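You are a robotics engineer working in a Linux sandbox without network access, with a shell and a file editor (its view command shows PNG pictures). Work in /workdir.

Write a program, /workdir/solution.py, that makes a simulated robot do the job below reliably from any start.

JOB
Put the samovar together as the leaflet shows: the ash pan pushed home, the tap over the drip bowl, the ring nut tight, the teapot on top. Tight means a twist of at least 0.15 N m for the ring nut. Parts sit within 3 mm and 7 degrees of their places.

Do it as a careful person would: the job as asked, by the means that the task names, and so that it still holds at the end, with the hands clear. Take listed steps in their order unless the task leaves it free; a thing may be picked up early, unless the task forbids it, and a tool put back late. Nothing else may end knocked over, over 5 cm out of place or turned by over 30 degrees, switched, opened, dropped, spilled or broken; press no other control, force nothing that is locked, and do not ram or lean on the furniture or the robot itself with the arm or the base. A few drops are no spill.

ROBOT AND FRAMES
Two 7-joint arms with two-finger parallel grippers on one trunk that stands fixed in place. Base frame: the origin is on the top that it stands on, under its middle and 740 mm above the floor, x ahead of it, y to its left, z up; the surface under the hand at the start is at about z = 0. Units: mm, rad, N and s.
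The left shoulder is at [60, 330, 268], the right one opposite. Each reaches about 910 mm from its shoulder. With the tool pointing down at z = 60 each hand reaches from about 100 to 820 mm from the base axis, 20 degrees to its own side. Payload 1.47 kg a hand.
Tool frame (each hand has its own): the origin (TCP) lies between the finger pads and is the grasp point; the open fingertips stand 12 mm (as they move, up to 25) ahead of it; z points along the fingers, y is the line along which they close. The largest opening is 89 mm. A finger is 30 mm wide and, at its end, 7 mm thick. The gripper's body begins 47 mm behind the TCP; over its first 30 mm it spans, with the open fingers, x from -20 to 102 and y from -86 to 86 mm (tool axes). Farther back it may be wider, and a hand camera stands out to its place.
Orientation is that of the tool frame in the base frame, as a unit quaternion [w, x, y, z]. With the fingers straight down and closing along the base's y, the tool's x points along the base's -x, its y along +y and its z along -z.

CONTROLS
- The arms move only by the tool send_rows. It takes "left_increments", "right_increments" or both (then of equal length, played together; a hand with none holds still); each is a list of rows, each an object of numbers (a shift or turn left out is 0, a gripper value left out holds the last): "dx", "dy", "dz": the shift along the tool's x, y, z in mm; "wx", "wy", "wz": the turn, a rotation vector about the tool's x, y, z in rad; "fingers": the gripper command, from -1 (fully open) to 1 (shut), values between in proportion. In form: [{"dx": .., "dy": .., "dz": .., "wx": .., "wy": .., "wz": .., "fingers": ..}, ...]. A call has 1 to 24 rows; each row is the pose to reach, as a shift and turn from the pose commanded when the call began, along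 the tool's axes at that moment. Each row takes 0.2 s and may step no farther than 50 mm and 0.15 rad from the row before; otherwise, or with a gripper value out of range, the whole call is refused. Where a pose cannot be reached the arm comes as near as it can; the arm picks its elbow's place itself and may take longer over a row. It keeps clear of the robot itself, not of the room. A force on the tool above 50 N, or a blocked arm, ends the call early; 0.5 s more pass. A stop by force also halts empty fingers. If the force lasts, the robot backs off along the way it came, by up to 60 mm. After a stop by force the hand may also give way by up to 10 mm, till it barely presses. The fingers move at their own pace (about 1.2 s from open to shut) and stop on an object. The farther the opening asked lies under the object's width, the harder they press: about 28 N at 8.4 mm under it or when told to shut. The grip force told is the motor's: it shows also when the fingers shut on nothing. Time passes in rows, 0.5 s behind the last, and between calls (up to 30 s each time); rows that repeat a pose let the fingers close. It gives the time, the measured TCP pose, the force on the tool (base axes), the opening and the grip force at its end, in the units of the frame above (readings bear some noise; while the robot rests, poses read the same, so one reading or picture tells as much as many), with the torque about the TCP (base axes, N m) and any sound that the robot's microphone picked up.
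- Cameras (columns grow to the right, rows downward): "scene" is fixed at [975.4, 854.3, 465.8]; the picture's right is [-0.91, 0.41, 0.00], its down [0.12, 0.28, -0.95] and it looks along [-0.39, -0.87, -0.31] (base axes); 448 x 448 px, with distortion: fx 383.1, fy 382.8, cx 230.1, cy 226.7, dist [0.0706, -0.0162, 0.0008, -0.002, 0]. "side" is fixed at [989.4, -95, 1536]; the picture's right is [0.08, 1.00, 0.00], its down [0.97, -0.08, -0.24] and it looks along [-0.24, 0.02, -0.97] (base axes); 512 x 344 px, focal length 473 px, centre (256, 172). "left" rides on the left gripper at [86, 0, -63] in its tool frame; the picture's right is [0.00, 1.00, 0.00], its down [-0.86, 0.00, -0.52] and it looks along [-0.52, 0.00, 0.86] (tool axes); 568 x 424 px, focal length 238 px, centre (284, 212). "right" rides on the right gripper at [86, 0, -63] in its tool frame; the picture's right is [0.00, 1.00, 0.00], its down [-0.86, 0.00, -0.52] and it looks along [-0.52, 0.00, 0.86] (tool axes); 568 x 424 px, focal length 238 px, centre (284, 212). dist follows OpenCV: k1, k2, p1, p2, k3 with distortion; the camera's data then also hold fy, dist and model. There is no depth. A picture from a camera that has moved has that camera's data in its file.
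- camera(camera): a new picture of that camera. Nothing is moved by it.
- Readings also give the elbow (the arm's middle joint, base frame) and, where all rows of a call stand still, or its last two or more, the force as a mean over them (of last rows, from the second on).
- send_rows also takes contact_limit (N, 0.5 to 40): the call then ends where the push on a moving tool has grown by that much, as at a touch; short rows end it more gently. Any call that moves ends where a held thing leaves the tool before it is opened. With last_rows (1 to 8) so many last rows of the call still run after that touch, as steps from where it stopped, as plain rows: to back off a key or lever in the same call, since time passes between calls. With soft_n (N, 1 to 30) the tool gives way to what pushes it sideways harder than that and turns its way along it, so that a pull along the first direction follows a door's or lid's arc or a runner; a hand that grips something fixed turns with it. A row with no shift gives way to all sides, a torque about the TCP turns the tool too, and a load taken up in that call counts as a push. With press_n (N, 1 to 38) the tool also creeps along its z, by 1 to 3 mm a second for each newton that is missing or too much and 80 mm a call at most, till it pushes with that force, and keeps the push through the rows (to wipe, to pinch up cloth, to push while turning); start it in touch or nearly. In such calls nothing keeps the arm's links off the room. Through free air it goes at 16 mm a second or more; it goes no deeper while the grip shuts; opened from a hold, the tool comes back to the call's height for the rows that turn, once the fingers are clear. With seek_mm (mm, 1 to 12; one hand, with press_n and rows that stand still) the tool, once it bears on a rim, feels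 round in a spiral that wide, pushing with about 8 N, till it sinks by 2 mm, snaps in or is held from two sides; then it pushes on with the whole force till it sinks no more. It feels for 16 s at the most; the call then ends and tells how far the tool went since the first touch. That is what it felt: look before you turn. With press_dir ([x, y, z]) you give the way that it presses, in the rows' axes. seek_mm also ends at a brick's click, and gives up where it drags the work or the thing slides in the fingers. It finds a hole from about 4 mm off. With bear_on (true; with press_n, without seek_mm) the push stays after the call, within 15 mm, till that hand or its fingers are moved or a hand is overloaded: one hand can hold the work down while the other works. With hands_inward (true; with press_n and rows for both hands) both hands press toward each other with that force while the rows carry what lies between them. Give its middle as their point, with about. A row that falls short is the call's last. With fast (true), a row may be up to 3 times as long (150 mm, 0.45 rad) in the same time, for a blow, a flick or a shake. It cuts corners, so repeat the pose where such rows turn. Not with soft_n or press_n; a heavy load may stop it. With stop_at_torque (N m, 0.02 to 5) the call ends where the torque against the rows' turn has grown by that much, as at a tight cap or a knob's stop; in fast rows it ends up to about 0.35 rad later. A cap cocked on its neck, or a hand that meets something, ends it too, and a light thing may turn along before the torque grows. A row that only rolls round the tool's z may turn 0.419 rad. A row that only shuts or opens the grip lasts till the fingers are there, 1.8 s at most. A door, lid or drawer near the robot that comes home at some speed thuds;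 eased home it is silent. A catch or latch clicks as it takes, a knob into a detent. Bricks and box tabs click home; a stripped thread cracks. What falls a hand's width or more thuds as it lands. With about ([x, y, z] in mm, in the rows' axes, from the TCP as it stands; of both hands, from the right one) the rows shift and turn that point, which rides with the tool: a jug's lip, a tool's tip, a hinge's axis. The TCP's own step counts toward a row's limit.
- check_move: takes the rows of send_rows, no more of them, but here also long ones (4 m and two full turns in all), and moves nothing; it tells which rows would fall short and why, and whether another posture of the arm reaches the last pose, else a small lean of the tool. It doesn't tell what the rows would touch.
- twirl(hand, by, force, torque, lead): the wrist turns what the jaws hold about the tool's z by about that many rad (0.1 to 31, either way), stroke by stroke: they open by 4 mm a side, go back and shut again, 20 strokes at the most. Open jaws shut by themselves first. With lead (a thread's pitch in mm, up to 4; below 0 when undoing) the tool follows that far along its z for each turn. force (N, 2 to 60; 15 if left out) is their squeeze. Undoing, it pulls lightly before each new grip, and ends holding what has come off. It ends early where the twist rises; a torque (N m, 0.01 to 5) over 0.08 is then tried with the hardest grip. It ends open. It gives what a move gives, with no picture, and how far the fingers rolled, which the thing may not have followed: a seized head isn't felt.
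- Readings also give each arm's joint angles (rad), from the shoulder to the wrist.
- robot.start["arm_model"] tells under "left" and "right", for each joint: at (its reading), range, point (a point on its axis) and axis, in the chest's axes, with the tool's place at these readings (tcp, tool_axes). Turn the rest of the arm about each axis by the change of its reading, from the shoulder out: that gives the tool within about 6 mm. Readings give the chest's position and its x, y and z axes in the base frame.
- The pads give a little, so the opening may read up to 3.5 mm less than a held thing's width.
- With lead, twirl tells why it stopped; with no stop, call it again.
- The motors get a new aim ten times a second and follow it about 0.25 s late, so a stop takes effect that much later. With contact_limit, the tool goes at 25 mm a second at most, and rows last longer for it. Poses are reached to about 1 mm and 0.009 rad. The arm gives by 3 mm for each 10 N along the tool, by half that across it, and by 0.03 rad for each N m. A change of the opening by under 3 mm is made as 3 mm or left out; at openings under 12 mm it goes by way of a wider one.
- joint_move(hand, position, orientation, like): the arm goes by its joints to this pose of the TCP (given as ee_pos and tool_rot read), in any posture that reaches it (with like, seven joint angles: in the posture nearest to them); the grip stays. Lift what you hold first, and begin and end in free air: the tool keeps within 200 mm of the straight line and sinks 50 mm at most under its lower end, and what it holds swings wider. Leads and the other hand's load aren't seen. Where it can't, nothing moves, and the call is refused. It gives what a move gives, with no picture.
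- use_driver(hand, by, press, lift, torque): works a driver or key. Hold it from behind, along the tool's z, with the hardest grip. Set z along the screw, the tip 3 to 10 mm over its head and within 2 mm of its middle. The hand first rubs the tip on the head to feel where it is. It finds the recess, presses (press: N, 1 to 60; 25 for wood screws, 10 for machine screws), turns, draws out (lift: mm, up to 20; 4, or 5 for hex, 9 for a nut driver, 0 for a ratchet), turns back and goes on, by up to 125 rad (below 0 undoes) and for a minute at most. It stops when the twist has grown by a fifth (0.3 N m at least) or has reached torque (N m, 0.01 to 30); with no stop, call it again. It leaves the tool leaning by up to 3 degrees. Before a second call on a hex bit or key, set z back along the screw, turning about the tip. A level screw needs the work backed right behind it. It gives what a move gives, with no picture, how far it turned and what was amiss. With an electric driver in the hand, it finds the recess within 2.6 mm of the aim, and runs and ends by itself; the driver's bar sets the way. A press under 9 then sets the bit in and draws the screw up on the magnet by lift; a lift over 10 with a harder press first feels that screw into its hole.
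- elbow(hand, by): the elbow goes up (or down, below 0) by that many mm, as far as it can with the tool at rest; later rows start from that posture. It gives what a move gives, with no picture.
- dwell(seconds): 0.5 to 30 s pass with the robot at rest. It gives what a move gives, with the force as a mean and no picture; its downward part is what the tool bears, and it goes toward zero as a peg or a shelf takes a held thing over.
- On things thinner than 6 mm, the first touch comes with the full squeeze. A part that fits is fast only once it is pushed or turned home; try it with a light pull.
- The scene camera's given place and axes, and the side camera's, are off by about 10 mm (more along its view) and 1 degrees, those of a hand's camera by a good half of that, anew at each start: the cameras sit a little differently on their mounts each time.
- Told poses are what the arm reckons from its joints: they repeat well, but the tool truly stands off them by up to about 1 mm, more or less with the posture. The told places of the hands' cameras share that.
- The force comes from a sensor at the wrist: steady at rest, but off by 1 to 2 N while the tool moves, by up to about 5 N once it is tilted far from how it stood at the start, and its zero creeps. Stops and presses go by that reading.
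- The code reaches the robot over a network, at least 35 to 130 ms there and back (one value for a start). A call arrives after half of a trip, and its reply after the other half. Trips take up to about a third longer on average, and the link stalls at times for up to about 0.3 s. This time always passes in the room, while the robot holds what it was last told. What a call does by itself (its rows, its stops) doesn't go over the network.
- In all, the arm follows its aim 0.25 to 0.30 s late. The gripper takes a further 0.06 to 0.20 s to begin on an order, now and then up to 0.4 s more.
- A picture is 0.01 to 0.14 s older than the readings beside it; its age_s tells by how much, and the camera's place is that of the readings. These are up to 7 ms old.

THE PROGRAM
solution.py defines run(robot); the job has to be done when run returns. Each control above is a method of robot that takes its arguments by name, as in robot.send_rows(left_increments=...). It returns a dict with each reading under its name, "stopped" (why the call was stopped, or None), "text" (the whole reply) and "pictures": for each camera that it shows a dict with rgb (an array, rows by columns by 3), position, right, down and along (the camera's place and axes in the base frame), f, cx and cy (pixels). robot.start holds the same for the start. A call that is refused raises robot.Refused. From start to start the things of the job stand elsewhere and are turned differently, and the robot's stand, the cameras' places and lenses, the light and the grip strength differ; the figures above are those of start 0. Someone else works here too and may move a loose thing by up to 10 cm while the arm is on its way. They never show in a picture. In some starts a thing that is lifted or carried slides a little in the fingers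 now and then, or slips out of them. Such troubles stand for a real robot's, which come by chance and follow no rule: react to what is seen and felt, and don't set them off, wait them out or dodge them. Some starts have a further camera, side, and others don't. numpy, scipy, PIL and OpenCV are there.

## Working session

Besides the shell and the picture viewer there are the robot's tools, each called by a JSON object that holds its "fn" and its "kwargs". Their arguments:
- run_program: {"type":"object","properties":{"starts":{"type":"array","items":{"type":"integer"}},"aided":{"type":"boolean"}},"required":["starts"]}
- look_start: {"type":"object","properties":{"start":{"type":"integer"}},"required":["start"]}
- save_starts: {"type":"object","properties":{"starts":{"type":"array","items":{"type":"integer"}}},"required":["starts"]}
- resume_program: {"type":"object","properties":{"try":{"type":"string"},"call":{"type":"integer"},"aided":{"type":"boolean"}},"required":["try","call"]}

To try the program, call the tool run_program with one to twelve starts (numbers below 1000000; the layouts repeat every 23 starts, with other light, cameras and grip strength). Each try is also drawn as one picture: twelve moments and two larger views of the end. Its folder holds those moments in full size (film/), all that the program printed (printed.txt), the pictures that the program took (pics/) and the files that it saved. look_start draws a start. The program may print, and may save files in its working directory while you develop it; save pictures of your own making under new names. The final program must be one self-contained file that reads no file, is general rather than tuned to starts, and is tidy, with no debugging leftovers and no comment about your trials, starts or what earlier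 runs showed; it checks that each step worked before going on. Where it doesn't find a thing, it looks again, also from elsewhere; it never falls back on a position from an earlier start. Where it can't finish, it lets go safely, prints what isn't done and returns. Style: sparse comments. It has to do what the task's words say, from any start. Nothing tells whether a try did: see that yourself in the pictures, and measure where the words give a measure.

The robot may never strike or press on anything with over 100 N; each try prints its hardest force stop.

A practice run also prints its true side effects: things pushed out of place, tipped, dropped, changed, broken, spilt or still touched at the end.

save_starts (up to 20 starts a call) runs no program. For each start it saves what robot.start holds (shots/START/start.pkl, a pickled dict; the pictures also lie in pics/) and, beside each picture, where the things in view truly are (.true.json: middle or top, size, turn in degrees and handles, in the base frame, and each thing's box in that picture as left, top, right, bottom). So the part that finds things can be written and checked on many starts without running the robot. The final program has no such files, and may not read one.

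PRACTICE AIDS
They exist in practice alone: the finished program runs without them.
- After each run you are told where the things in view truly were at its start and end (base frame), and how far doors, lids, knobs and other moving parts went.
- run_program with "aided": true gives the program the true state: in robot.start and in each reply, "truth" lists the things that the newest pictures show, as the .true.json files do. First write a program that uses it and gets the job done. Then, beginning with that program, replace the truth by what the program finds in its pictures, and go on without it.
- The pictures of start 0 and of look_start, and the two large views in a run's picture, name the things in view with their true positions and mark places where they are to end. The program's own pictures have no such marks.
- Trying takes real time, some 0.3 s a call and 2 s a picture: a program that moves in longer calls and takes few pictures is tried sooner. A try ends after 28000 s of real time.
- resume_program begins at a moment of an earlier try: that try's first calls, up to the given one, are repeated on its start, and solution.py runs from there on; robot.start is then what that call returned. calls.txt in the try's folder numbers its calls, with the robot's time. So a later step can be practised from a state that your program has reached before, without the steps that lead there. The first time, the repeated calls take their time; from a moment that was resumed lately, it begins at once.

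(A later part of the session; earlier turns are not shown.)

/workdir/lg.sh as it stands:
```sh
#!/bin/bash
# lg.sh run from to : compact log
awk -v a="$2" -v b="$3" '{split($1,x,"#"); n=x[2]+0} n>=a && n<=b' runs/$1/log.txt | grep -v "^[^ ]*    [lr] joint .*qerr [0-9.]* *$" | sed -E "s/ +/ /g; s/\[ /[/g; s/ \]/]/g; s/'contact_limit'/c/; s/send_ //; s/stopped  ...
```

```bash
cd /workdir; ./lg.sh 010_start2077 91 135 150 | sed -E 's/ w [0-9.]+ [0-9.]+//; s/the force on.*//; s/^[0-9]+s//' | head -64; ./lg.sh 010_start2077 268 281 150 | sed -E 's/ w [0-9.]+ [0-9.]+//; s/the force on.*//; s/^[0-9]+s//' | tail -12
```

```text
#91 l [-0. -0. -45.] at [649.9 -74.1 111.2] F [-0.7 0.6 0.] 
#91 measure drip bowl 
#95 sight m=0.52 [-0.5 -0.9 0.2] yaw -0.6 err [-2.8 -0.6 0.4] tilt 0.2/0 yaw -0.2
#95 fit drip bowl [30, 31] m=0.48 [653. -126.7 20.7] err [0. -0.7 -1.3] tilt 0.0/7
#95 fit drip bowl [30, 31] m=0.65 [649.9 -128.2 22.4] err [-1.4 -0.9 0.2] tilt 8.0/7
#95 MEASURED drip bowl False [2.1 -1.6 2.4] ang 8.0 true [1. -3. 2.6] 7 err [-1.4 -0.9 0.2] tilt 8.0/7
#95 adjust drip bowl 
#98 r [0 0 0] at [671.6 -136.8 129.9] F [0.2 0.1 -0.4] 
#98 grasp drip bowl right 
#99 r [-0.2 -0. 34.7] {c: 8} at [662.8 -131.7 96.6] F [0.1 -0.3 -0.3] 
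#100 r [0.2 -0.5 34.9] {c: 6} at [656.3 -126.4 63.4] F [0.3 -0.3 -0.3] 
#101 r [0 0 0] at [656.5 -126.7 63.6] F [0.8 -0.2 0.3] 
#102 r [-0.5 0.3 -1.9] at [656.2 -126.8 64.7] F [0.3 -0.1 -0.7] 
#102 feed right 
#103 r [-0.6 5.4 -0.5] {c: 5} at [651. -128.7 65.9] F [0.4 -0.1 -0.8] 
#104 r [2.1 -0.4 7.] {c: 6} at [651.8 -128.7 64.7] F [-0.1 -0.3 0.] STOP2 
#105 r [-1.4 0.4 -5.8] at [651.7 -128.8 70.9] F [0.3 -0.3 -0.7] 
#106 fit drip bowl [32] m=0.59 [652.1 -124.3 29.9] err [0.2 1.2 -0.1] tilt 1.9/1
#106 sight m=0.47 [1.3 0.2 -0.2] yaw -0.1 err [-1.5 -0.2 0.2] tilt 0.2/0 yaw -0.3
#107 r [1.6 -0.4 4.8] {c: 5} at [651.6 -128.5 66.5] F [0.2 -0.1 -0.8] 
#108 r [1.7 -0.5 8.6] {c: 6} at [652. -128.7 64.7] F [0.3 -0.3 -0.3] STOP2 
#109 r [-1.7 -0.2 -4.8] at [651.8 -128.5 70.3] F [0.3 -0.1 -0.6] 
#110 fit drip bowl [33] m=0.61 [652.3 -126.3 29.5] err [0.7 1.3 -0.6] tilt 2.3/4
#110 sight m=0.47 [1.5 0.2 -0.2] yaw -0.0 err [-1.4 -0.4 0.1] tilt 0.2/0 yaw -0.2
#111 r [2.2 -0.9 4.4] {c: 5} at [653.1 -129.3 65.4] F [0.2 0. -0.5] 
#112 r [1.8 0.1 8.1] {c: 6} at [654.2 -127.5 62.4] F [0.9 0.1 0.3] STOP2 
#113 r [0 0 0] at [654.2 -127.5 62.3] F [0.4 -0.2 -0.1] 
#114 r [-0.1 0.3 -25.] at [653.1 -133.7 86.5] F [0.1 -0.2 -0.4] 
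#115 r [-0.1 0.6 -45.] at [650.3 -146.5 129.8] F [0.3 -0.1 -0.4] 
#115 measure drip bowl 
#119 sight m=0.51 [1.7 1.4 -0.4] yaw -0.1 err [-1.2 0.8 -0.] tilt 0.2/0 yaw -0.3
#119 fit drip bowl [34, 35] m=0.47 [654.2 -124.9 19.8] err [-0.9 1.2 -2.2] tilt 0.1/6
#119 fit drip bowl [34, 35] m=0.63 [654.9 -127.4 22.4] err [0.1 0.1 0.3] tilt 5.3/6
#119 MEASURED drip bowl False [2.7 1.6 2.8] ang 5.3 true [1. -0.8 2.6] 6 err [0.1 0.1 0.3] tilt 5.3/6
#119 adjust drip bowl 
#121 r [0 0 0] at [671.4 -131. 131.3] F [0.1 -0.1 -0.4] 
#121 grasp drip bowl right 
#122 r [0. 0.2 34.9] {c: 8} at [664.4 -127.7 97.2] F [0.4 -0.2 -0.5] 
#123 r [-0. -0.4 35.] {c: 6} at [656.7 -124.9 62.8] F [0.2 -0.4 -0.8] 
#124 r [0 0 0] at [656.9 -124.9 63.1] F [0.5 -0.2 -0.1] 
#125 r [0.4 -0.2 -1.9] at [657.1 -125.7 65.] F [0.3 -0.1 -1.1] 
#125 feed right 
#126 r [4.8 -0.6 0.9] {c: 5} at [653.1 -122.1 64.] F [0. 0. -1.4] STOP16 the arm was blocked; the  
#127 r [-1.2 -0.2 6.5] {c: 6} at [652.2 -118.8 71.1] F [0.5 -0.2 -2.8] STOP2 the arm was blocked (uppe 
#128 r [1.5 -3.5 2.4] at [653.3 -121.2 73.7] F [0.3 0. -1.1] STOP2 the arm was blocked (uppe 
#129 fit drip bowl [36] m=0.65 [654.8 -123. 33.7] err [-0.5 -0. 0.6] tilt 4.6/6
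#129 sight m=0.57 [0. 0.1 0.1] yaw 0.3 err [-1.2 0.5 0.] tilt 0.2/0 yaw 0.1
#130 r [-0.9 0.6 9.1] {c: 5} at [650.3 -119.2 89.7] F [0. 0. -1.1] STOP1 the arm was blocked (uppe 
#131 r [-8.5 -0.7 32.3] {c: 6} at [649.7 -116.3 93.3] F [0.1 0.3 -1.4] STOP2 the arm was blocked (uppe 
#132 r [-4.7 -3.7 24.8] at [647.2 -114.3 109.4] F [0.2 0. -1.2] STOP2 the arm was blocked (uppe 
#133 fit drip bowl [37] m=0.59 [650. -116.5 69.] err [0.2 0.9 -0.1] tilt 6.8/7
#133 sight m=0.61 [-0. 0.1 -0.1] yaw 0.4 err [-1.2 0.6 -0.1] tilt 0.2/0 yaw 0.1
#134 r [-10.4 -6.7 44.] {c: 5} at [648.4 -113.2 114.9] F [0.2 -0.1 -1.3] STOP2 the arm was blocked (uppe 
#135 r [-12.4 -4.8 57.8] {c: 6} at [645.8 -110.8 130.1] F [0. 0.1 -1.3] STOP2 the arm was blocked (uppe 
#274 grasp tank right 
#275 r [0.4 -0.6 34.4] {c: 8} at [556.8 -352.7 154.] F [0.4 -0.1 0.1] 
#276 r [-0.4 0.9 35.5] {c: 6} at [551.8 -328.6 128.5] F [0.5 -0.2 -0.1] 
#277 r [0 0 0] at [550.8 -328.8 127.7] F [0.5 -0.1 0.1] 
#278 r [10.5 0. -10.7] at [552. -328.7 144.] F [0.8 -0.1 -6.1] 
#279 r [31.6 0.1 -32.] at [551.7 -328.3 189.4] F [0.4 -0.1 -5.9] 
#280 fit tank [74] m=0.54 [487.8 -340.3 75.4] err [0.4 -0.5 -0.7] tilt 2.6/3 yaw -1.3
#280 insert right 
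#280 SETBACK insert the tank cannot be put with this grip
#280 mount tank 
#280 put_away right 
#280 set_down right 
```

```bash
cd /workdir; ls; wc -l src/*; cat mk.sh; cat ed.py; cat src/a_kin.py src/b_geo.py
```

```text
__pycache__
ba2.py
ba_mounts.pkl
ba_test.py
bm.pkl
bm.py
bm0.py
cal.py
d4
d5
dev.py
devtail.py
dimfit.py
e1.py
e2.py
ed.py
fing.pkl
fing_fit.py
idx.pkl
idx.py
ja.py
kin_test.py
lg.sh
lib0.py
meas.py
mk.sh
mont.py
o1.txt
o2.txt
offl.py
pics
plan_test.py
runs
shapes0.py
shots
show2.py
sm.py
solution.py
src
src_v1
start0
t.py
t1.py
t2.py
t3.py
truth_all.txt
ts.py
v
vw.py
zoom.py
  162 src/a_kin.py
  192 src/b_geo.py
  198 src/c_parts.py
  135 src/d_see.py
  185 src/e_find.py
  233 src/f_plan.py
  156 src/g_hand.py
  217 src/h_job.py
  324 src/i_job.py
 1802 total
#!/bin/bash
cd /workdir; cat src/[a-z]_*.py "$@" > solution.py; python3 -m py_compile solution.py
def sub(fn,a,b,cnt=1):
    import glob
    fn=glob.glob('/workdir/src/'+fn+'_*.py')[0] if len(fn)==1 else fn
    s=open(fn).read(); assert a in s,(fn,a); open(fn,'w').write(s.replace(a,b,cnt))
def swap(fn,start,end,new):
    import glob
    fn=glob.glob('/workdir/src/'+fn+'_*.py')[0]
    s=open(fn).read(); i=s.index(start); j=s.index(end,i+1) if end else len(s); open(fn,'w').write(s[:i]+new+s[j:])
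"""Assemble the samovar in the leaflet's order.

Parts are found by fitting their outlines to hand-camera pictures, grips and
paths are chosen with a model of the arms and the table, and each part is
lowered by feel and checked before the next one is taken.
"""
from contextlib import contextmanager, suppress
from functools import partial
from itertools import combinations, islice, product

import cv2
import numpy as np
from scipy.optimize import least_squares, linear_sum_assignment
from scipy.sparse.csgraph import dijkstra
from scipy.spatial.transform import Rotation

HANDS = ('left', 'right')
UP = np.array([0., 0., 1.])
rad = np.radians
norm = np.linalg.norm


# ---------------------------------------------------------------- frames

def frame(p=(0, 0, 0), R=None):
    T = np.eye(4)
    T[:3, 3] = p
    if R is not None:
        T[:3, :3] = R
    return T


def turn(v):
    return Rotation.from_rotvec(v).as_matrix()


def turn_of(R):
    return Rotation.from_matrix(R).as_rotvec()


def about_z(a):
    return turn([0, 0, a])


def about_y(a):
    return turn([0, a, 0])


def inv(T):
    return frame(-T[:3, :3].T @ T[:3, 3], T[:3, :3].T)


def apply(T, p):
    return np.asarray(p, float) @ T[:3, :3].T + T[:3, 3]


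def shifted(T, d):
    T = np.array(T)
    T[..., :3, 3] += d
    return T


def unit(v):
    return v / np.maximum(norm(v, axis=-1, keepdims=True), 1e-9)


def wrap(a):
    return (a + np.pi) % (2 * np.pi) - np.pi


def yaw_of(T):
    return np.arctan2(T[1, 0] - T[0, 1], T[0, 0] + T[1, 1])


def tilt_of(T):
    return np.arccos(np.clip(T[2, 2], -1, 1))


def upright(p, yaw=0.):
    return frame(p, about_z(yaw))


def hand_axes(heading, pitch):
    """Tool axes with the camera toward `heading` and the fingers leaning that way by `pitch`."""
    return about_z(heading) @ about_y(-pitch) @ np.diag([1., -1., -1.])


def between(A, B, t):
    return frame(A[:3, 3] + t * (B[:3, 3] - A[:3, 3]), A[:3, :3] @ turn(t * turn_of(A[:3, :3].T @ B[:3, :3])))


# ---------------------------------------------------------------- arms

# link, place on the upstretched arm (x, z from the shoulder), radius
ARM_BALLS = [(2, 0, 90, 60), (2, 0, 150, 60), (2, 10, 200, 60), (2, 30, 245, 64), (2, 52, 293, 76), (3, 0, 320, 66),
             (4, -25, 390, 60), (4, -25, 460, 60), (4, -25, 530, 60), (4, -25, 590, 64), (4, -25, 636, 72),
             (5, -101, 620, 58), (5, -101, 675, 54), (5, -101, 722, 48)]


class Arm:
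    """Batched kinematics of one arm."""

    def __init__(self, model, chest):
        self.limits = np.array(model['range'])
        self.origin = np.array(model['at'])
        self.axis = unit(np.array(model['axis']) @ chest[:3, :3].T)
        self.point = apply(chest, model['point'])
        u, _, v = np.linalg.svd(np.array(model['tool_axes']).T)
        self.tool = chest @ frame(model['tcp'], u @ v)
        self.cross = np.array([np.cross(np.eye(3), a) for a in self.axis])
        self.shoulder = self.point[0]
        self.sense = np.sign(self.axis[0, 2])
        straight = self.links(np.zeros((1, 7)))[0]
        self.carrier = [link for link, *_ in ARM_BALLS]
        self.radii = np.array([r for *_, r in ARM_BALLS])
        self.spots = np.array([[*apply(inv(straight[link]), self.shoulder + (x, 0, z)), 1]
                               for link, x, z, _ in ARM_BALLS])

    def links(self, q):
        d = q - self.origin
        M = np.zeros(d.shape + (4, 4))
        M[..., :3, :3] = (np.eye(3) + np.sin(d)[..., None, None] * self.cross
                          + (1 - np.cos(d))[..., None, None] * (self.cross @ self.cross))
        M[..., :3, 3] = self.point - np.einsum('njab,jb->nja', M[..., :3, :3], self.point)
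        M[..., 3, 3] = 1
        for j in range(1, 7):
            M[:, j] = M[:, j - 1] @ M[:, j]
        return M

    def pose(self, q):
        return self.links(np.atleast_2d(q))[:, 6] @ self.tool

    def balls(self, q):
        return np.einsum('nkab,kb->nka', self.links(np.atleast_2d(q))[:, self.carrier, :3], self.spots)

    def solve(self, T, seed=None):
        """Elbow-up joint angles for the poses T, and whether each pose is reached."""
        T = np.asarray(T).reshape(-1, 4, 4)
        if seed is None:
            w = T[:, :3, 3] - 247 * T[:, :3, 2] - self.shoulder
            q = np.tile([0., 0.2, 0., 1.6, 0., 1.2, 0.], (len(T), 1))
            q[:, 0] = self.sense * np.arctan2(w[:, 1], w[:, 0])
            D = self.pose(q)[:, :3, :3].transpose(0, 2, 1) @ T[:, :3, :3]
            q[:, 6] = self.sense * np.arctan2(D[:, 1, 0] - D[:, 0, 1], D[:, 0, 0] + D[:, 1, 1])
        else:
            q = np.array(np.broadcast_to(seed, (len(T), 7)), float)
        ease = np.diag([0, 0, 2., 0, .25, 0, 0])
        for _ in range(22):
            M = self.links(q)
            now = M[:, 6] @ self.tool
            a = np.einsum('njab,jb->nja', M[..., :3, :3], self.axis)
            p = np.einsum('njab,jb->nja', M[..., :3, :3], self.point) + M[..., :3, 3]
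            J = np.concatenate([np.cross(a, now[:, None, :3, 3] - p), 200 * a], 2)
            e = np.c_[T[:, :3, 3] - now[:, :3, 3], 200 * turn_of(T[:, :3, :3] @ now[:, :3, :3].transpose(0, 2, 1))]
            miss = norm(e, axis=1)
            H = J @ J.transpose(0, 2, 1) + ease + (.2 + 15 * miss)[:, None, None] * np.eye(7)
            step = np.linalg.solve(H, J @ e[..., None] - (q @ ease)[..., None])[..., 0]
            q += step / np.maximum(1, abs(step).max(1, keepdims=True) / .5)
            q[:, :6] = np.clip(q[:, :6], self.limits[:6, 0] + .05, self.limits[:6, 1] - .05)
            q[:, 3] = np.maximum(q[:, 3], .5)
        q[:, 6] = wrap(q[:, 6])
        return q, (miss < 1) & (abs(q[:, 6]) < self.limits[6, 1] - .08)


# ---------------------------------------------------------------- solids

class Solid:
    """A counter-clockwise polygon, swept into a body by a subclass and set at `place` in its part."""

    def __init__(self, polygon, place=None, drawn=True):
        self.a = np.array(polygon, float)
        if np.sum(self.a[:, 0] * np.roll(self.a[:, 1], -1) - self.a[:, 1] * np.roll(self.a[:, 0], -1)) < 0:
            self.a = self.a[::-1]
        self.d = np.roll(self.a, -1, 0) - self.a
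        self.length = norm(self.d, axis=1)
        self.normal = unit(self.d[:, ::-1] * [1, -1])
        self.before = np.roll(self.normal, 1, 0)
        self.sharp = (self.normal * self.before).sum(1) < .8
        self.place = np.eye(4) if place is None else place
        self.back = inv(self.place)
        self.drawn = drawn

    def flat_distance(self, p, sides=slice(None)):
        w = p[:, None] - self.a
        t = np.clip((w * self.d).sum(2) / self.length ** 2, 0, 1)
        gap = norm(w - t[..., None] * self.d, axis=2)[:, sides].min(1)
        crosses = (w[..., 1] >= 0) != (w[..., 1] >= self.d[:, 1])
        left = (self.d[:, 0] * w[..., 1] - self.d[:, 1] * w[..., 0]) * self.d[:, 1] > 0
        return np.where((crosses & left).sum(1) % 2, -gap, gap)


def spread(length, step):
    n = max(1, int(round(length / step)))
    return (np.arange(n) + .5) / n


def within(p, bounds, reach):
    return np.maximum(bounds[0] - p, p - bounds[1]).max(-1) < reach


def ring_points(r, z, angle):
    return np.stack(np.broadcast_arrays(r * np.cos(angle), r * np.sin(angle), z), -1)


class Lathe(Solid):
    """The polygon (radius, height) turned about z."""

    def __init__(self, polygon, place=None, drawn=True):
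        super().__init__(polygon, place, drawn)
        r, top = self.a.max(0)
        self.bounds = np.array([[-r, -r, self.a[:, 1].min()], [r, r, top]])

    def distance(self, p):
        off_axis = (self.a[:, 0] > 0) | (self.d[:, 0] != 0)
        return self.flat_distance(np.c_[np.hypot(p[:, 0], p[:, 1]) + 1e-6, p[:, 2]], off_axis)

    def hits(self, p, ray):
        dz = np.where(abs(self.d[:, 1]) < 1e-3, 1e-3, self.d[:, 1])
        k = self.d[:, 0] / dz
        r, dr = self.a[:, 0] + k * (p[:, 2:] - self.a[:, 1]), k * ray[:, 2:]
        a = (ray[:, :2] ** 2).sum(1)[:, None] - dr ** 2 + 1e-9
        b = (p[:, :2] * ray[:, :2]).sum(1)[:, None] - r * dr
        root = b * b - a * ((p[:, :2] ** 2).sum(1)[:, None] - r * r)
        hit = False
        for sign in (-1, 1):
            t = (-b + sign * np.sqrt(abs(root))) / a
            along = (p[:, 2:] + t * ray[:, 2:] - self.a[:, 1]) / dz
            hit = hit | (root > 0) & (t > 0) & (t < 1) & (along >= 0) & (along <= 1)
        return hit.any(1)

    def outline(self, eye, step):
        """Points, tangents, outward normals and silhouette flags of the edges seen from the eye."""
        reach, toward = np.hypot(eye[0], eye[1]) + 1e-6, np.arctan2(eye[1], eye[0])
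        for (r, z), d, n, m, sharp, size in zip(self.a, self.d, self.normal, self.before, self.sharp, self.length):
            if r > 0:
                angle = 2 * np.pi * spread(2 * np.pi * r, step)
                out = reach * np.cos(angle - toward) - r
                rim = (n[0] * out + n[1] * (eye[2] - z) > 0) != (m[0] * out + m[1] * (eye[2] - z) > 0)
                angle, rim = angle[rim | sharp], rim[rim | sharp]
                yield (ring_points(r, z, angle), ring_points(1, 0, angle + np.pi / 2),
                       ring_points(*unit(n + m), angle), rim)
            if n[0] > .05 and size > step / 2 and abs(cos := (r - n[1] * (eye[2] - z) / n[0]) / reach) < 1:
                t = spread(size, step)
                for angle in toward + np.arccos(cos) * np.array([[-1], [1]]) * np.ones(len(t)):
                    yield (ring_points(r + t * d[0], z + t * d[1], angle), ring_points(*d / size, angle),
                           ring_points(*n, angle), t > 0)

    def surface(self, step):
        for (r, z), d, n, size in zip(self.a, self.d, self.normal, self.length):
            for t in spread(size, step) if r > 0 or d[0] else ():
                angle = 2 * np.pi * spread(2 * np.pi * (r + t * d[0]), step)
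                yield ring_points(r + t * d[0], z + t * d[1], angle), ring_points(*n, angle)


class Prism(Solid):
    """The polygon (x, y) drawn up from z = low to z = high."""

    def __init__(self, polygon, low, high, place=None, drawn=True):
        super().__init__(polygon, place, drawn)
        self.low, self.high = low, high
        self.bounds = np.array([[*self.a.min(0), low], [*self.a.max(0), high]])

    def distance(self, p):
        d = np.c_[self.flat_distance(p[:, :2]), np.maximum(self.low - p[:, 2], p[:, 2] - self.high)]
        return norm(np.maximum(d, 0), axis=1) + np.minimum(d.max(1), 0)

    def hits(self, p, ray):
        n = np.r_[np.c_[self.normal, 0 * self.length], [UP, -UP]]
        room = np.r_[(self.normal * self.a).sum(1), self.high, -self.low] - p @ n.T
        rate = ray @ n.T + 1e-9
        t = room / rate
        return np.where(rate < 0, t, 0).max(1) < np.minimum(np.where(rate > 0, t, 1).min(1), 1)

    def outline(self, eye, step):
        for a, d, n, m, sharp, size in zip(self.a, self.d, self.normal, self.before, self.sharp, self.length):
            faces = n @ (eye[:2] - a) > 0
            t = spread(size, step)[:, None]
            for z, up in ((self.low, -1), (self.high, 1)) if size > step / 2 else ():
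                yield (np.c_[a + t * d, z + 0 * t], np.r_[d / size, 0] + 0 * t, np.r_[n, up] * .7 + 0 * t,
                       np.full(len(t), faces != (up * (eye[2] - z) > 0)))
            rim = faces != (m @ (eye[:2] - a) > 0)
            if (sharp or rim) and self.high - self.low > step / 2:
                t = spread(self.high - self.low, step)[:, None]
                yield (np.c_[a + 0 * t, self.low + t * (self.high - self.low)], UP + 0 * t,
                       np.r_[unit(n + m), 0] + 0 * t, np.full(len(t), rim))

    def surface(self, step):
        for a, d, n, size in zip(self.a, self.d, self.normal, self.length):
            t = spread(size, step)[:, None]
            for z in self.low + (self.high - self.low) * spread(self.high - self.low, step):
                yield np.c_[a + t * d, z + 0 * t], np.r_[n, 0] + 0 * t
        low, span = self.a.min(0), np.ptp(self.a, axis=0)
        grid = np.stack(np.meshgrid(spread(span[0], step), spread(span[1], step)), -1).reshape(-1, 2) * span + low
        grid = grid[self.flat_distance(grid) < 0]
        for z, up in ((self.low, -UP), (self.high, UP)):
            yield np.c_[grid, np.full(len(grid), z)], np.tile(up, (len(grid), 1))


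def box(x0, x1, y0, y1, z0, z1, drawn=True):
    return Prism([(x0, y0), (x1, y0), (x1, y1), (x0, y1)], z0, z1, drawn=drawn)


def tube(inner, outer, low, high, x=0, y=0, drawn=True):
    return Lathe([(inner, low), (outer, low), (outer, high), (inner, high)], frame([x, y, 0]), drawn)


def rod(a, b, r0, r1=None, drawn=True):
    """A round bar; only its long sides count as edges."""
    d = np.subtract(b, a, dtype=float)
    place = frame(a, Rotation.align_vectors([d], [UP])[0].as_matrix())
    bar = Lathe([(0, 0), (r0, 0), (r1 or r0, norm(d)), (0, norm(d))], place, drawn)
    bar.sharp[:] = False
    return bar


class Shape:
    """Solids in one frame, each with the name of its material."""

    def __init__(self, step=5, **by_material):
        self.solids = [s for group in by_material.values() for s in group]
        skin = [(apply(s.place, p), n @ s.place[:3, :3].T, np.full(len(p), name))
                for name, group in by_material.items() for s in group for p, n in s.surface(step)]
        self.skin, self.facing, self.material = map(np.concatenate, zip(*skin))
        self.bounds = np.array([self.skin.min(0) - 3, self.skin.max(0) + 3])
        self.centre = self.bounds.mean(0)
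        self.radius = norm(self.skin - self.centre, axis=1).max() + 3

    def distance(self, p, reach):
        """The signed distance of each point, or its reach where it lies farther off."""
        found = np.array(reach, float)
        for s in self.solids:
            q = apply(s.back, p)
            near = within(q, s.bounds, found.clip(0))
            if near.any():
                found[near] = np.minimum(found[near], s.distance(q[near]))
        return found

    def hides(self, p, eye):
        hidden = np.zeros(len(p), bool)
        ray = eye - p
        t = np.clip(((self.centre - p) * ray).sum(1) / (ray * ray).sum(1), 0, 1)
        near = norm(p + t[:, None] * ray - self.centre, axis=1) < self.radius
        for s in self.solids if near.any() else ():
            q = apply(s.back, p[near])
            hidden[near] |= s.hits(q, apply(s.back, eye) - q)
        return hidden

    def outline(self, eye, step):
        """The edge points that the shape itself doesn't hide, with tangents and weights."""
        found = [(apply(s.place, p), t @ s.place[:3, :3].T, n @ s.place[:3, :3].T, rim)
                 for s in self.solids if s.drawn for p, t, n, rim in s.outline(apply(s.back, eye), step)]
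        p, t, n, rim = map(np.concatenate, zip(*found))
        seen = ~self.hides(p + .4 * n, eye)
        return p[seen], t[seen], np.where(rim[seen], 1, .6)
```

```bash
cd /workdir; cat src/c_parts.py src/d_see.py
```

```text
# ---------------------------------------------------------------- gripper

WIDEST = 88.7
MOUNT = frame([86.35, 0, -63.2], about_y(-.5437) @ about_z(np.pi / 2))


def linkage(width):
    sin = (width / 2 - 8.94) / 55
    return sin, np.sqrt(1 - sin ** 2)


def fingertip(width):
    return 55 * linkage(width)[1] - 30


def gripper_balls(width):
    """The gripper as balls (x, y, z, radius) in the tool frame."""
    (sin, cos), tip = linkage(width), fingertip(width)
    side = [(x, width / 2 + 4, tip - z, 4) for x in (-12, -4, 4, 12) for z in (4, 11, 18)]
    side += [(x, width / 2 + 6.5, tip - z, 6.5) for x in (-10, 0, 10) for z in (26, 36)]
    side += [(x, y + along * sin + out * cos, z + along * cos - out * sin, 9) for x in (-7, 7)
             for y, z, along, out in ((20, -76, 55, 0), (20, -76, 35, 0), (35, -91, 55, 0), (35, -91, 47, 16),
                                      (35, -91, 28, 14))]
    side += [(0, 10, -67, 21), (0, 31, -67, 21), (0, 22, -95, 31), (0, 16, -125, 37)]
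    camera = [(86, 0, -63, 19), (72, 0, -77, 9), (60, 0, -89, 9), (48, 0, -102, 9)]
    return np.r_[side, np.multiply(side, [1, -1, 1, 1]), camera]


def gripper_corners(width):
    """Corner points of the blocks that stand in the hand camera's picture."""
    tip = fingertip(width)
    blocks = [((-15, 18), (0, 8), (-30, 0)), ((-15, 18), (0, 14), (-45, -18)), ((-15, 12), (0, 30), (-70, -42))]
    corners = [np.array(list(product(*block))) + [0, width / 2, tip] for block in blocks]
    body = np.array(list(product((-22, 22), (-55, 55), (-60, -45))), float)
    return corners + [c * [1, -1, 1] for c in corners] + [body]


def pinches(point, depth, width, headings, pitches):
    """Tool poses that take a band of that depth, with the fingers reaching down to `point`."""
    pad = np.array(list(product(np.linspace(-16, 16, 33), [0], fingertip(width) - np.arange(36))))
    poses = []
    for heading, pitch in product(rad(headings), rad(pitches)):
        R = hand_axes(heading, pitch)
        p = pad @ R.T
        low = p[:, 2].min()
        poses.append(frame(np.subtract(point, [*p[p[:, 2] < low + depth, :2].mean(0), low]), R))
    return poses


# ---------------------------------------------------------------- parts

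ROUND = 24
SIDEWAYS = frame(R=[[0, 0, 1], [1, 0, 0], [0, 1, 0]])
PITCHES = (-60, -45, -30, -15, 0, 15, 30, 45, 60)


class Setback(Exception):
    """A step didn't work out."""


class Part:
    """A thing on the table. A loose part belongs `at` a point of the part it goes `on`, coming from `entry`."""

    def __init__(self, name, shape, turns=ROUND, on=None, at=(0, 0, 0), entry=(0, 0, 0), grips=(), width=0,
                 gape=22, squeeze=10, margin=4, drop=0, play=(0,), push=6, short=2.5, leeway=2.8, sight=None):
        self.name, self.shape, self.turns = name, shape, turns
        self.on, self.at, self.entry = on, np.array(at, float), np.array(entry, float)
        self.grips, self.width, self.opening = np.array(grips), width, min(width + gape, WIDEST)
        self.squeeze, self.margin, self.drop, self.play = squeeze, margin, drop, rad(play)
        self.push, self.short, self.leeway = push, short, leeway
        self.sight = shape.centre if sight is None else sight
        self.awkward = np.array([2.5 * np.arctan2(G[2, 0], -G[2, 2]) ** 2 for G in grips])
        self.pose, self.placed, self.lost, self.tried = None, False, False, []
        cells = np.unique((shape.skin // (4 + shape.radius / 10)).astype(int), axis=0, return_index=True)[1]
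        self.balls = np.c_[shape.skin[cells], np.full(len(cells), 2)]

    def twins(self, T):
        return np.array([T @ upright((0, 0, 0), 2 * np.pi * k / self.turns) for k in range(self.turns)])

    def centre(self):
        return apply(self.pose, self.shape.centre)

    def home(self):
        guide = self.on
        while guide.turns > 1:
            guide = guide.on
        return upright(apply(self.on.pose, self.at), yaw_of(guide.pose))

    def nearest_home(self):
        """Its place, turned as little from its present pose as its symmetry allows."""
        if self.turns == ROUND:
            return upright(self.home()[:3, 3], yaw_of(self.pose))
        return max(self.twins(self.home()), key=lambda T: T[:3, 0] @ self.pose[:3, 0])

    def missed(self, how):
        self.lost = True
        return Setback(f'the {self.name} {how}')

    def lead_in(self):
        """Where the hand lets go of it, and the way from there back to where it is free."""
        home = self.home()
        return raised(home, self.drop), home[:3, :3] @ self.entry - self.drop * UP


def bodies(parts):
    return [(part.shape, part.pose) for part in parts]


def make_base():
    half = [(-54.5, 58), (-51, 66.5), (-42.5, 70), (56, 70), (132, 41), (140, 29.5)]
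    return Part('samovar base', Shape(
        brass=[Prism(half + [(x, -y) for x, y in half[::-1]], 0, 7.5), box(-39, 39, -39, 39, 40.5, 44),
               box(31.5, 35.5, -36, 36, 7.5, 40.5), box(-35.5, -31.5, -36, 36, 7.5, 40.5),
               box(-31.5, 31.5, -36, -33, 7.5, 40.5, False), tube(0, 27, 44, 75, drawn=False),
               tube(0, 35.5, 75, 80), tube(22, 24.5, 7.5, 9.5, x=103.3)],
        copper=[Lathe([(16.5, 80), (19.75, 80), (19.75, 253.7), (16.5, 256.5)])]), turns=1, margin=1, sight=(30, 0, 90), width=40,
        grips=pinches((0, 0, 228), 28, 40, range(0, 360, 15), (0, 15, 30)))


def make_tank(base):
    bar = [(0, -28.5), (6, -28.5), (8.2, -12), (8.2, 12), (6, 28.5), (0, 28.5)]
    wall = [(22.5, 0), (36, 0), (55, 25), (64, 50), (64, 118), (59.5, 118), (59.5, 50), (52, 26), (37, 9), (22.5, 9)]
    tap = [(0, 9.5), (4.2, 9.5), (5.4, 19.5), (10, 23.7), (10, 48.5), (7.5, 48.5), (7.5, 24), (0, 24)]
    stays = [rod((19 * x, 59 * y, 92), (24 * x, 98 * y, 96.5), 3) for x, y in product((-1, 1), repeat=2)]
    grips = [upright((0, 0, 0), a) @ G for a in np.arange(24) * np.pi / 12
             for G in pinches((61.7, 0, 88), 30, 4.5, (90, -90), (30, 45, 60))]
    return Part('samovar tank', Shape(
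        steel=[Lathe(wall)], brass=[Lathe(tap, frame([100, 0, 0])), rod((58, 0, 33.5), (91, 0, 33.5), 4.8), *stays],
        dark=[Lathe(bar, frame([0, y, 96.5]) @ SIDEWAYS) for y in (-98, 98)]),
        turns=1, on=base, at=(0, 0, 88), entry=(0, 0, 168), grips=grips, width=9.5, gape=16, short=10)


def make_teapot(crown):
    body = [(0, 0), (30.8, 0), (30.8, 2), (39.3, 14), (46.5, 31), (43, 46), (34.5, 57), (27.3, 64), (27.3, 66),
            (24, 66), (23.5, 62), (38, 48), (43, 31), (38, 17), (26, 5.5), (0, 5.5)]
    loop = [(0, 40, 50.5), (0, 65, 52), (0, 72, 38), (0, 65, 27), (0, 42, 22)]
    return Part('teapot', Shape(china=[
        Lathe(body), rod((0, -42, 25), (0, -60, 40), 7, 5.5), rod((0, -60, 40), (0, -72, 61.5), 5.5, 4),
        *(rod(a, b, 4.5) for a, b in zip(loop, loop[1:]))]),
        turns=1, on=crown, at=(0, 0, 32.5), entry=(0, 0, 7.5), width=9, gape=20, short=4.5, leeway=1.8,
        grips=pinches((0, 66, 25), 30, 9, (90, -90), PITCHES))


def make_parts():
    """The base and the loose parts in the leaflet's order."""
    base = make_base()
    pan = Part('ash pan', Shape(
        black=[box(-28, 28, -32.5, 33, 0, 24)], brass=[box(-33.5, 33.5, 33, 36, 0, 33.5), box(-5, 5, 36, 58, 3, 6)],
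        dark=[Lathe([(0, 7), (7.3, 7), (7.3, 27.5), (5, 30), (0, 30)], frame([0, 58.5, 0]))]),
        turns=1, on=base, at=(0, 3.3, 7.5), entry=(0, 69, 0), width=14.5, gape=20,
        grips=pinches((0, 66, 10), 18, 14.5, (90, -90), (-22, -15, -9, -4, 4, 9, 15, 30))
        + pinches((0, 58.5, 10), 18, 14.5, (75, 90, 105, -75, -90, -105), PITCHES))
    bowl = Part('drip bowl', Shape(copper=[Lathe(
        [(0, 0), (20.5, 0), (20.5, 4.5), (27, 14), (28.9, 32), (25.9, 32), (25.4, 14), (17.3, 4), (0, 4)])]),
        on=base, at=(103.3, 0, 7.5), entry=(0, 0, 3), width=57, grips=pinches((0, 0, 16), 16, 57, [0], PITCHES))
    ring = Part('sealing ring', Shape(rubber=[tube(21.3, 30, 0, 8)]), on=base, at=(0, 0, 80), entry=(0, 0, 176),
                width=60, squeeze=6, drop=135, short=10, grips=pinches((0, 0, 1), 7, 60, [0], PITCHES))
    tank = make_tank(base)
    head = [(4.5, 27), (11.8, 39.5), (11.8, 42.5), (2.8, 52)]
    key = Part('tap key', Shape(
        brass=[Lathe([(0, 0), (5, 0), (5.5, 24), (7.5, 24), (7.5, 27), (0, 27)])],
        dark=[Prism(head + [(-y, z) for y, z in head[::-1]], -3, 3, SIDEWAYS)]),
        turns=2, on=tank, at=(100.3, 0, 23.5), entry=(0, 0, 25), width=6, gape=22, drop=6, push=3.5, short=4,
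        play=(0, -15, 15, -30, 30, -45, 45), grips=pinches((0, 0, 39), 11, 6, [90], PITCHES))
    knob = [(0, 10), (7.2, 10), (7.2, 28), (5.5, 29.5), (0, 29.5)]
    lid = Part('tank lid', Shape(
        brass=[Lathe([(57, 0), (59, 0), (59, 5.5), (65, 5.5), (65, 8), (34, 18), (30, 22), (21.5, 22), (21.5, 17),
                      (57, 5)])], dark=[Lathe(knob, frame([0, y, 0])) for y in (-52, 52)]),
        turns=2, on=tank, at=(0, 0, 112.5), entry=(0, 0, 50), width=14.4, gape=14, short=4,
        grips=pinches((0, 52, 19), 10, 14.4, (0, 180), PITCHES))
    nut = Part('ring nut', Shape(copper=[tube(20.8, 27.8, 0, 18)]), on=base, at=(0, 0, 222), entry=(0, 0, 34),
               width=55.5, short=11, grips=pinches((0, 0, 5), 13, 55.5, [0], PITCHES))
    crown = Part('crown', Shape(brass=[Lathe(
        [(22.2, 0), (24.8, 0), (24.8, 21), (37, 32.5), (37.8, 40), (35, 40), (33.3, 32.5), (24.3, 32.5), (22.2, 24)])]),
        on=base, at=(0, 0, 240), entry=(0, 0, 16), width=75.5, short=6,
        grips=pinches((0, 0, 24), 16, 75.5, [0], PITCHES))
    teapot = make_teapot(crown)
    infuser = Part('infuser', Shape(steel=[Lathe(
        [(0, 0), (19.5, 0), (22, 36), (27, 36), (27, 46), (22.5, 46), (18.8, 1.5), (0, 1.5)])]),
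        on=teapot, at=(0, 0, 30.5), entry=(0, 0, 36), width=54, short=6,
        grips=pinches((0, 0, 37), 9, 54, [0], PITCHES))
    cap = Part('teapot lid', Shape(
        china=[Lathe([(0, 0), (20, 0), (20, 7), (26.8, 7), (26.8, 10), (18, 17), (5, 23), (0, 23)])],
        brass=[Lathe([(0, 23), (3, 23), (3, 25), (7, 30), (7, 37), (1.5, 43), (0, 43)])]),
        on=infuser, at=(0, 0, 39.5), entry=(0, 0, 7), width=14, short=4.5,
        grips=pinches((0, 0, 25), 12, 14, [0], PITCHES))
    return base, [pan, bowl, ring, tank, key, lid, nut, crown, teapot, infuser, cap]


def make_fixtures():
    board = Part('board', Shape(25, wood=[box(-165, 165, -430, 430, 0, 12)]), turns=2, margin=0)
    edgewise = upright((0, 0, 0), -np.pi / 2) @ SIDEWAYS
    leaflet = Part('leaflet', Shape(25, china=[Prism([(-96, 0), (96, 0), (-55, 265)], -210, 210, edgewise)]),
                   turns=1, margin=12)
    stand = Part('key stand', Shape(wood=[tube(5.5, 12, 0, 16)]), at=(108, -222, 12))
    return board, leaflet, stand


# ---------------------------------------------------------------- pictures

# usual tones and their scatter
COLOURS = {'dark': [(.27, .27, 3.95), (.14, .2, .35)], 'black': [(.18, .14, 3.5), (.14, .16, .45)],
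           'brass': [(.3, .8, 4.7), (.17, .25, .8)], 'copper': [(.62, .48, 4.55), (.2, .22, .8)],
           'china': [(.08, .11, 5.25), (.1, .11, .45)], 'steel': [(.08, .12, 4.9), (.1, .11, .8)],
           'rubber': [(.82, .28, 4.7), (.25, .16, .6)], 'wood': [(.25, .33, 4.8), (.12, .12, .45)]}


def blur(image, sigma):
    return cv2.GaussianBlur(image, (0, 0), sigma)


def sample(image, u):
    flat = u.reshape(-1, 2).astype(np.float32)
    grid = np.resize(flat, (len(flat) // 1024 + 1, 1024, 2))
    found = cv2.remap(image, grid, None, cv2.INTER_LINEAR).reshape((-1,) + image.shape[2:])
    return found[:len(flat)].reshape(u.shape[:-1] + image.shape[2:])


def across(u, ahead):
    return unit(ahead - u)[..., ::-1] * [1, -1]


def edge_tensor(rgb, mask):
    grey = rgb.mean(2)
    mixed = np.dstack([grey, blur(rgb @ np.float32([[1, 0], [-1, .8], [0, -.8]]), .7)])
    scale = (mask / (8 * blur(grey, 3) + 240))[..., None]
    gx, gy = cv2.Sobel(mixed, -1, 1, 0) * scale, cv2.Sobel(mixed, -1, 0, 1) * scale
    return np.dstack([(gx * gx).sum(2), (gx * gy).sum(2), (gy * gy).sum(2)])


def contrast(J, n):
    """How much more the picture changes along n than across it."""
    along = J[..., 0] * n[..., 0] ** 2 + 2 * J[..., 1] * n[..., 0] * n[..., 1] + J[..., 2] * n[..., 1] ** 2
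    return np.maximum(np.sqrt(abs(along)) - 1.5 * np.sqrt(abs(J[..., 0] + J[..., 2] - along)), 0)


def edginess(change):
    return change ** 2 / (change ** 2 + .025 ** 2)


def tones(rgb):
    """Log ratios of red to green and green to blue, and log brightness."""
    c = np.log(rgb + 8)
    return np.stack([c[..., 0] - c[..., 1], c[..., 1] - c[..., 2], c.mean(-1)], -1)


def likeness(tone, material):
    usual, scatter = np.float32(COLOURS[material])
    return np.exp(-.5 * (((tone - usual) / scatter) ** 2).sum(-1))


class View:
    """A picture with its camera's pose; `cover` lists corner points of what blocks its sight."""

    def __init__(self, picture, pose, cover=()):
        self.eye, self.back = pose[:3, 3], inv(pose)
        self.focal, self.middle = picture['f'], np.array([picture['cx'], picture['cy']]) - .5
        self.rgb, rgb = picture['rgb'], blur(picture['rgb'].astype(np.float32), .6)
        self.open = np.zeros(rgb.shape[:2], np.uint8)
        self.open[3:-3, 3:-3] = 255
        for corners in cover:
            cv2.fillConvexPoly(self.open, cv2.convexHull(self.project(corners).round().astype(np.int32)), 0)
        self.open = cv2.erode(self.open, np.ones((5, 5)))
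        self.tensor = edge_tensor(rgb, self.open > 0)

    def colours(self, p):
        return sample(blur(self.rgb.astype(np.float32), .6), self.project(p))

    def project(self, p):
        c = apply(self.back, p)
        return c[..., :2] / np.maximum(c[..., 2:], 1) * self.focal + self.middle

    def features(self):
        """Sight lines to distinctive spots, and what these look like."""
        spots, looks = cv2.SIFT_create(900, contrastThreshold=.015).detectAndCompute(self.rgb[..., 1], self.open)
        u = (np.reshape([spot.pt for spot in spots], (-1, 2)) - self.middle) / self.focal
        return unit(np.c_[u, np.ones(len(u))] @ self.back[:3, :3]), looks

    def shows(self, p):
        return (sample(self.open, self.project(p)) == 255) & (apply(self.back, p)[..., 2] > 10)

    def edges(self, p, tangent, blurred):
        """For model edge points: image normals, offsets to the picture's edges and how sure these are."""
        u = self.project(p)
        n = across(u, self.project(p + .1 * tangent))
        steps = int(5 * blurred) + 4
        offset = np.arange(-steps, steps + 1) * .5
        e = contrast(sample(self.tensor, u[:, None] + offset[:, None] * n[:, None]), n[:, None])
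        before, here, after = e[:, :-2], e[:, 1:-1], e[:, 2:]
        offset = offset[1:-1] + .25 * ((after - before) / np.maximum(2 * here - before - after, 1e-6)).clip(-1, 1)
        pull = ((here > before) & (here >= after)) * edginess(here) * np.exp(-.5 * (offset / blurred) ** 2)
        share = pull ** 2 / ((pull ** 2).sum(1, keepdims=True) + 1e-9)
        return n, (share * offset).sum(1), pull.max(1)

    def outline(self, shape, T, others=()):
        step = np.clip(3 * norm(apply(T, shape.centre) - self.eye) / self.focal, 1.5, 6)
        p, tangent, weight = shape.outline(apply(inv(T), self.eye), step)
        p, tangent = apply(T, p), tangent @ T[:3, :3].T
        seen = self.shows(p)
        for other, pose in others:
            back = inv(pose)
            seen[seen] = ~other.hides(apply(back, p[seen] + .6 * unit(self.eye - p[seen])), apply(back, self.eye))
        return p[seen], tangent[seen], weight[seen]


def fit(bodies, views, others, give, blurs=(3, 2, 1.3, .8), focus=None):
    """The rigid motion, expected within `give`, that lays (shape, pose) pairs on the edges seen; and the match."""
    pivot = apply(bodies[0][1], bodies[0][0].centre) if focus is None else focus
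    M, stiff, match = np.eye(4), 1 / np.square(give), 0
    for blurred in blurs:
        moved, back = [(shape, M @ T) for shape, T in bodies], inv(M)
        outlines = [[np.concatenate(a) for a in zip(*(view.outline(*body, others + moved[:k] + moved[k + 1:])
                                                      for k, body in enumerate(moved)))] for view in views]
        for _ in range(4):
            centre, since = apply(M, pivot), M @ back
            H, b, found, total = np.diag(stiff), -stiff * np.r_[centre - pivot, turn_of(M[:3, :3])], 0, 5
            for view, (p, tangent, weight) in zip(views, outlines):
                if len(p):
                    p = apply(since, p)
                    if focus is not None:
                        weight = weight * 2 / (1 + (norm(p - centre, axis=1) / 35) ** 2)
                    n, offset, sure = view.edges(p, tangent @ since[:3, :3].T, blurred)
                    c = apply(view.back, p)
                    g = np.c_[n, -(n * c[:, :2]).sum(1) / c[:, 2]] * view.focal / c[:, 2:] @ view.back[:3, :3]
                    J = np.c_[g, np.cross(p - centre, g)]
                    w = weight * sure / (2 * blurred ** 2 + 2)
                    H, b = H + J.T * w @ J, b + J.T @ (w * offset)
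                    found, total = found + weight @ sure, total + weight.sum()
            step = 1.3 * np.linalg.solve(H, b)
            M, match = frame(centre + step[:3], turn(step[3:])) @ frame(-centre) @ M, found / total
    return M, match
```

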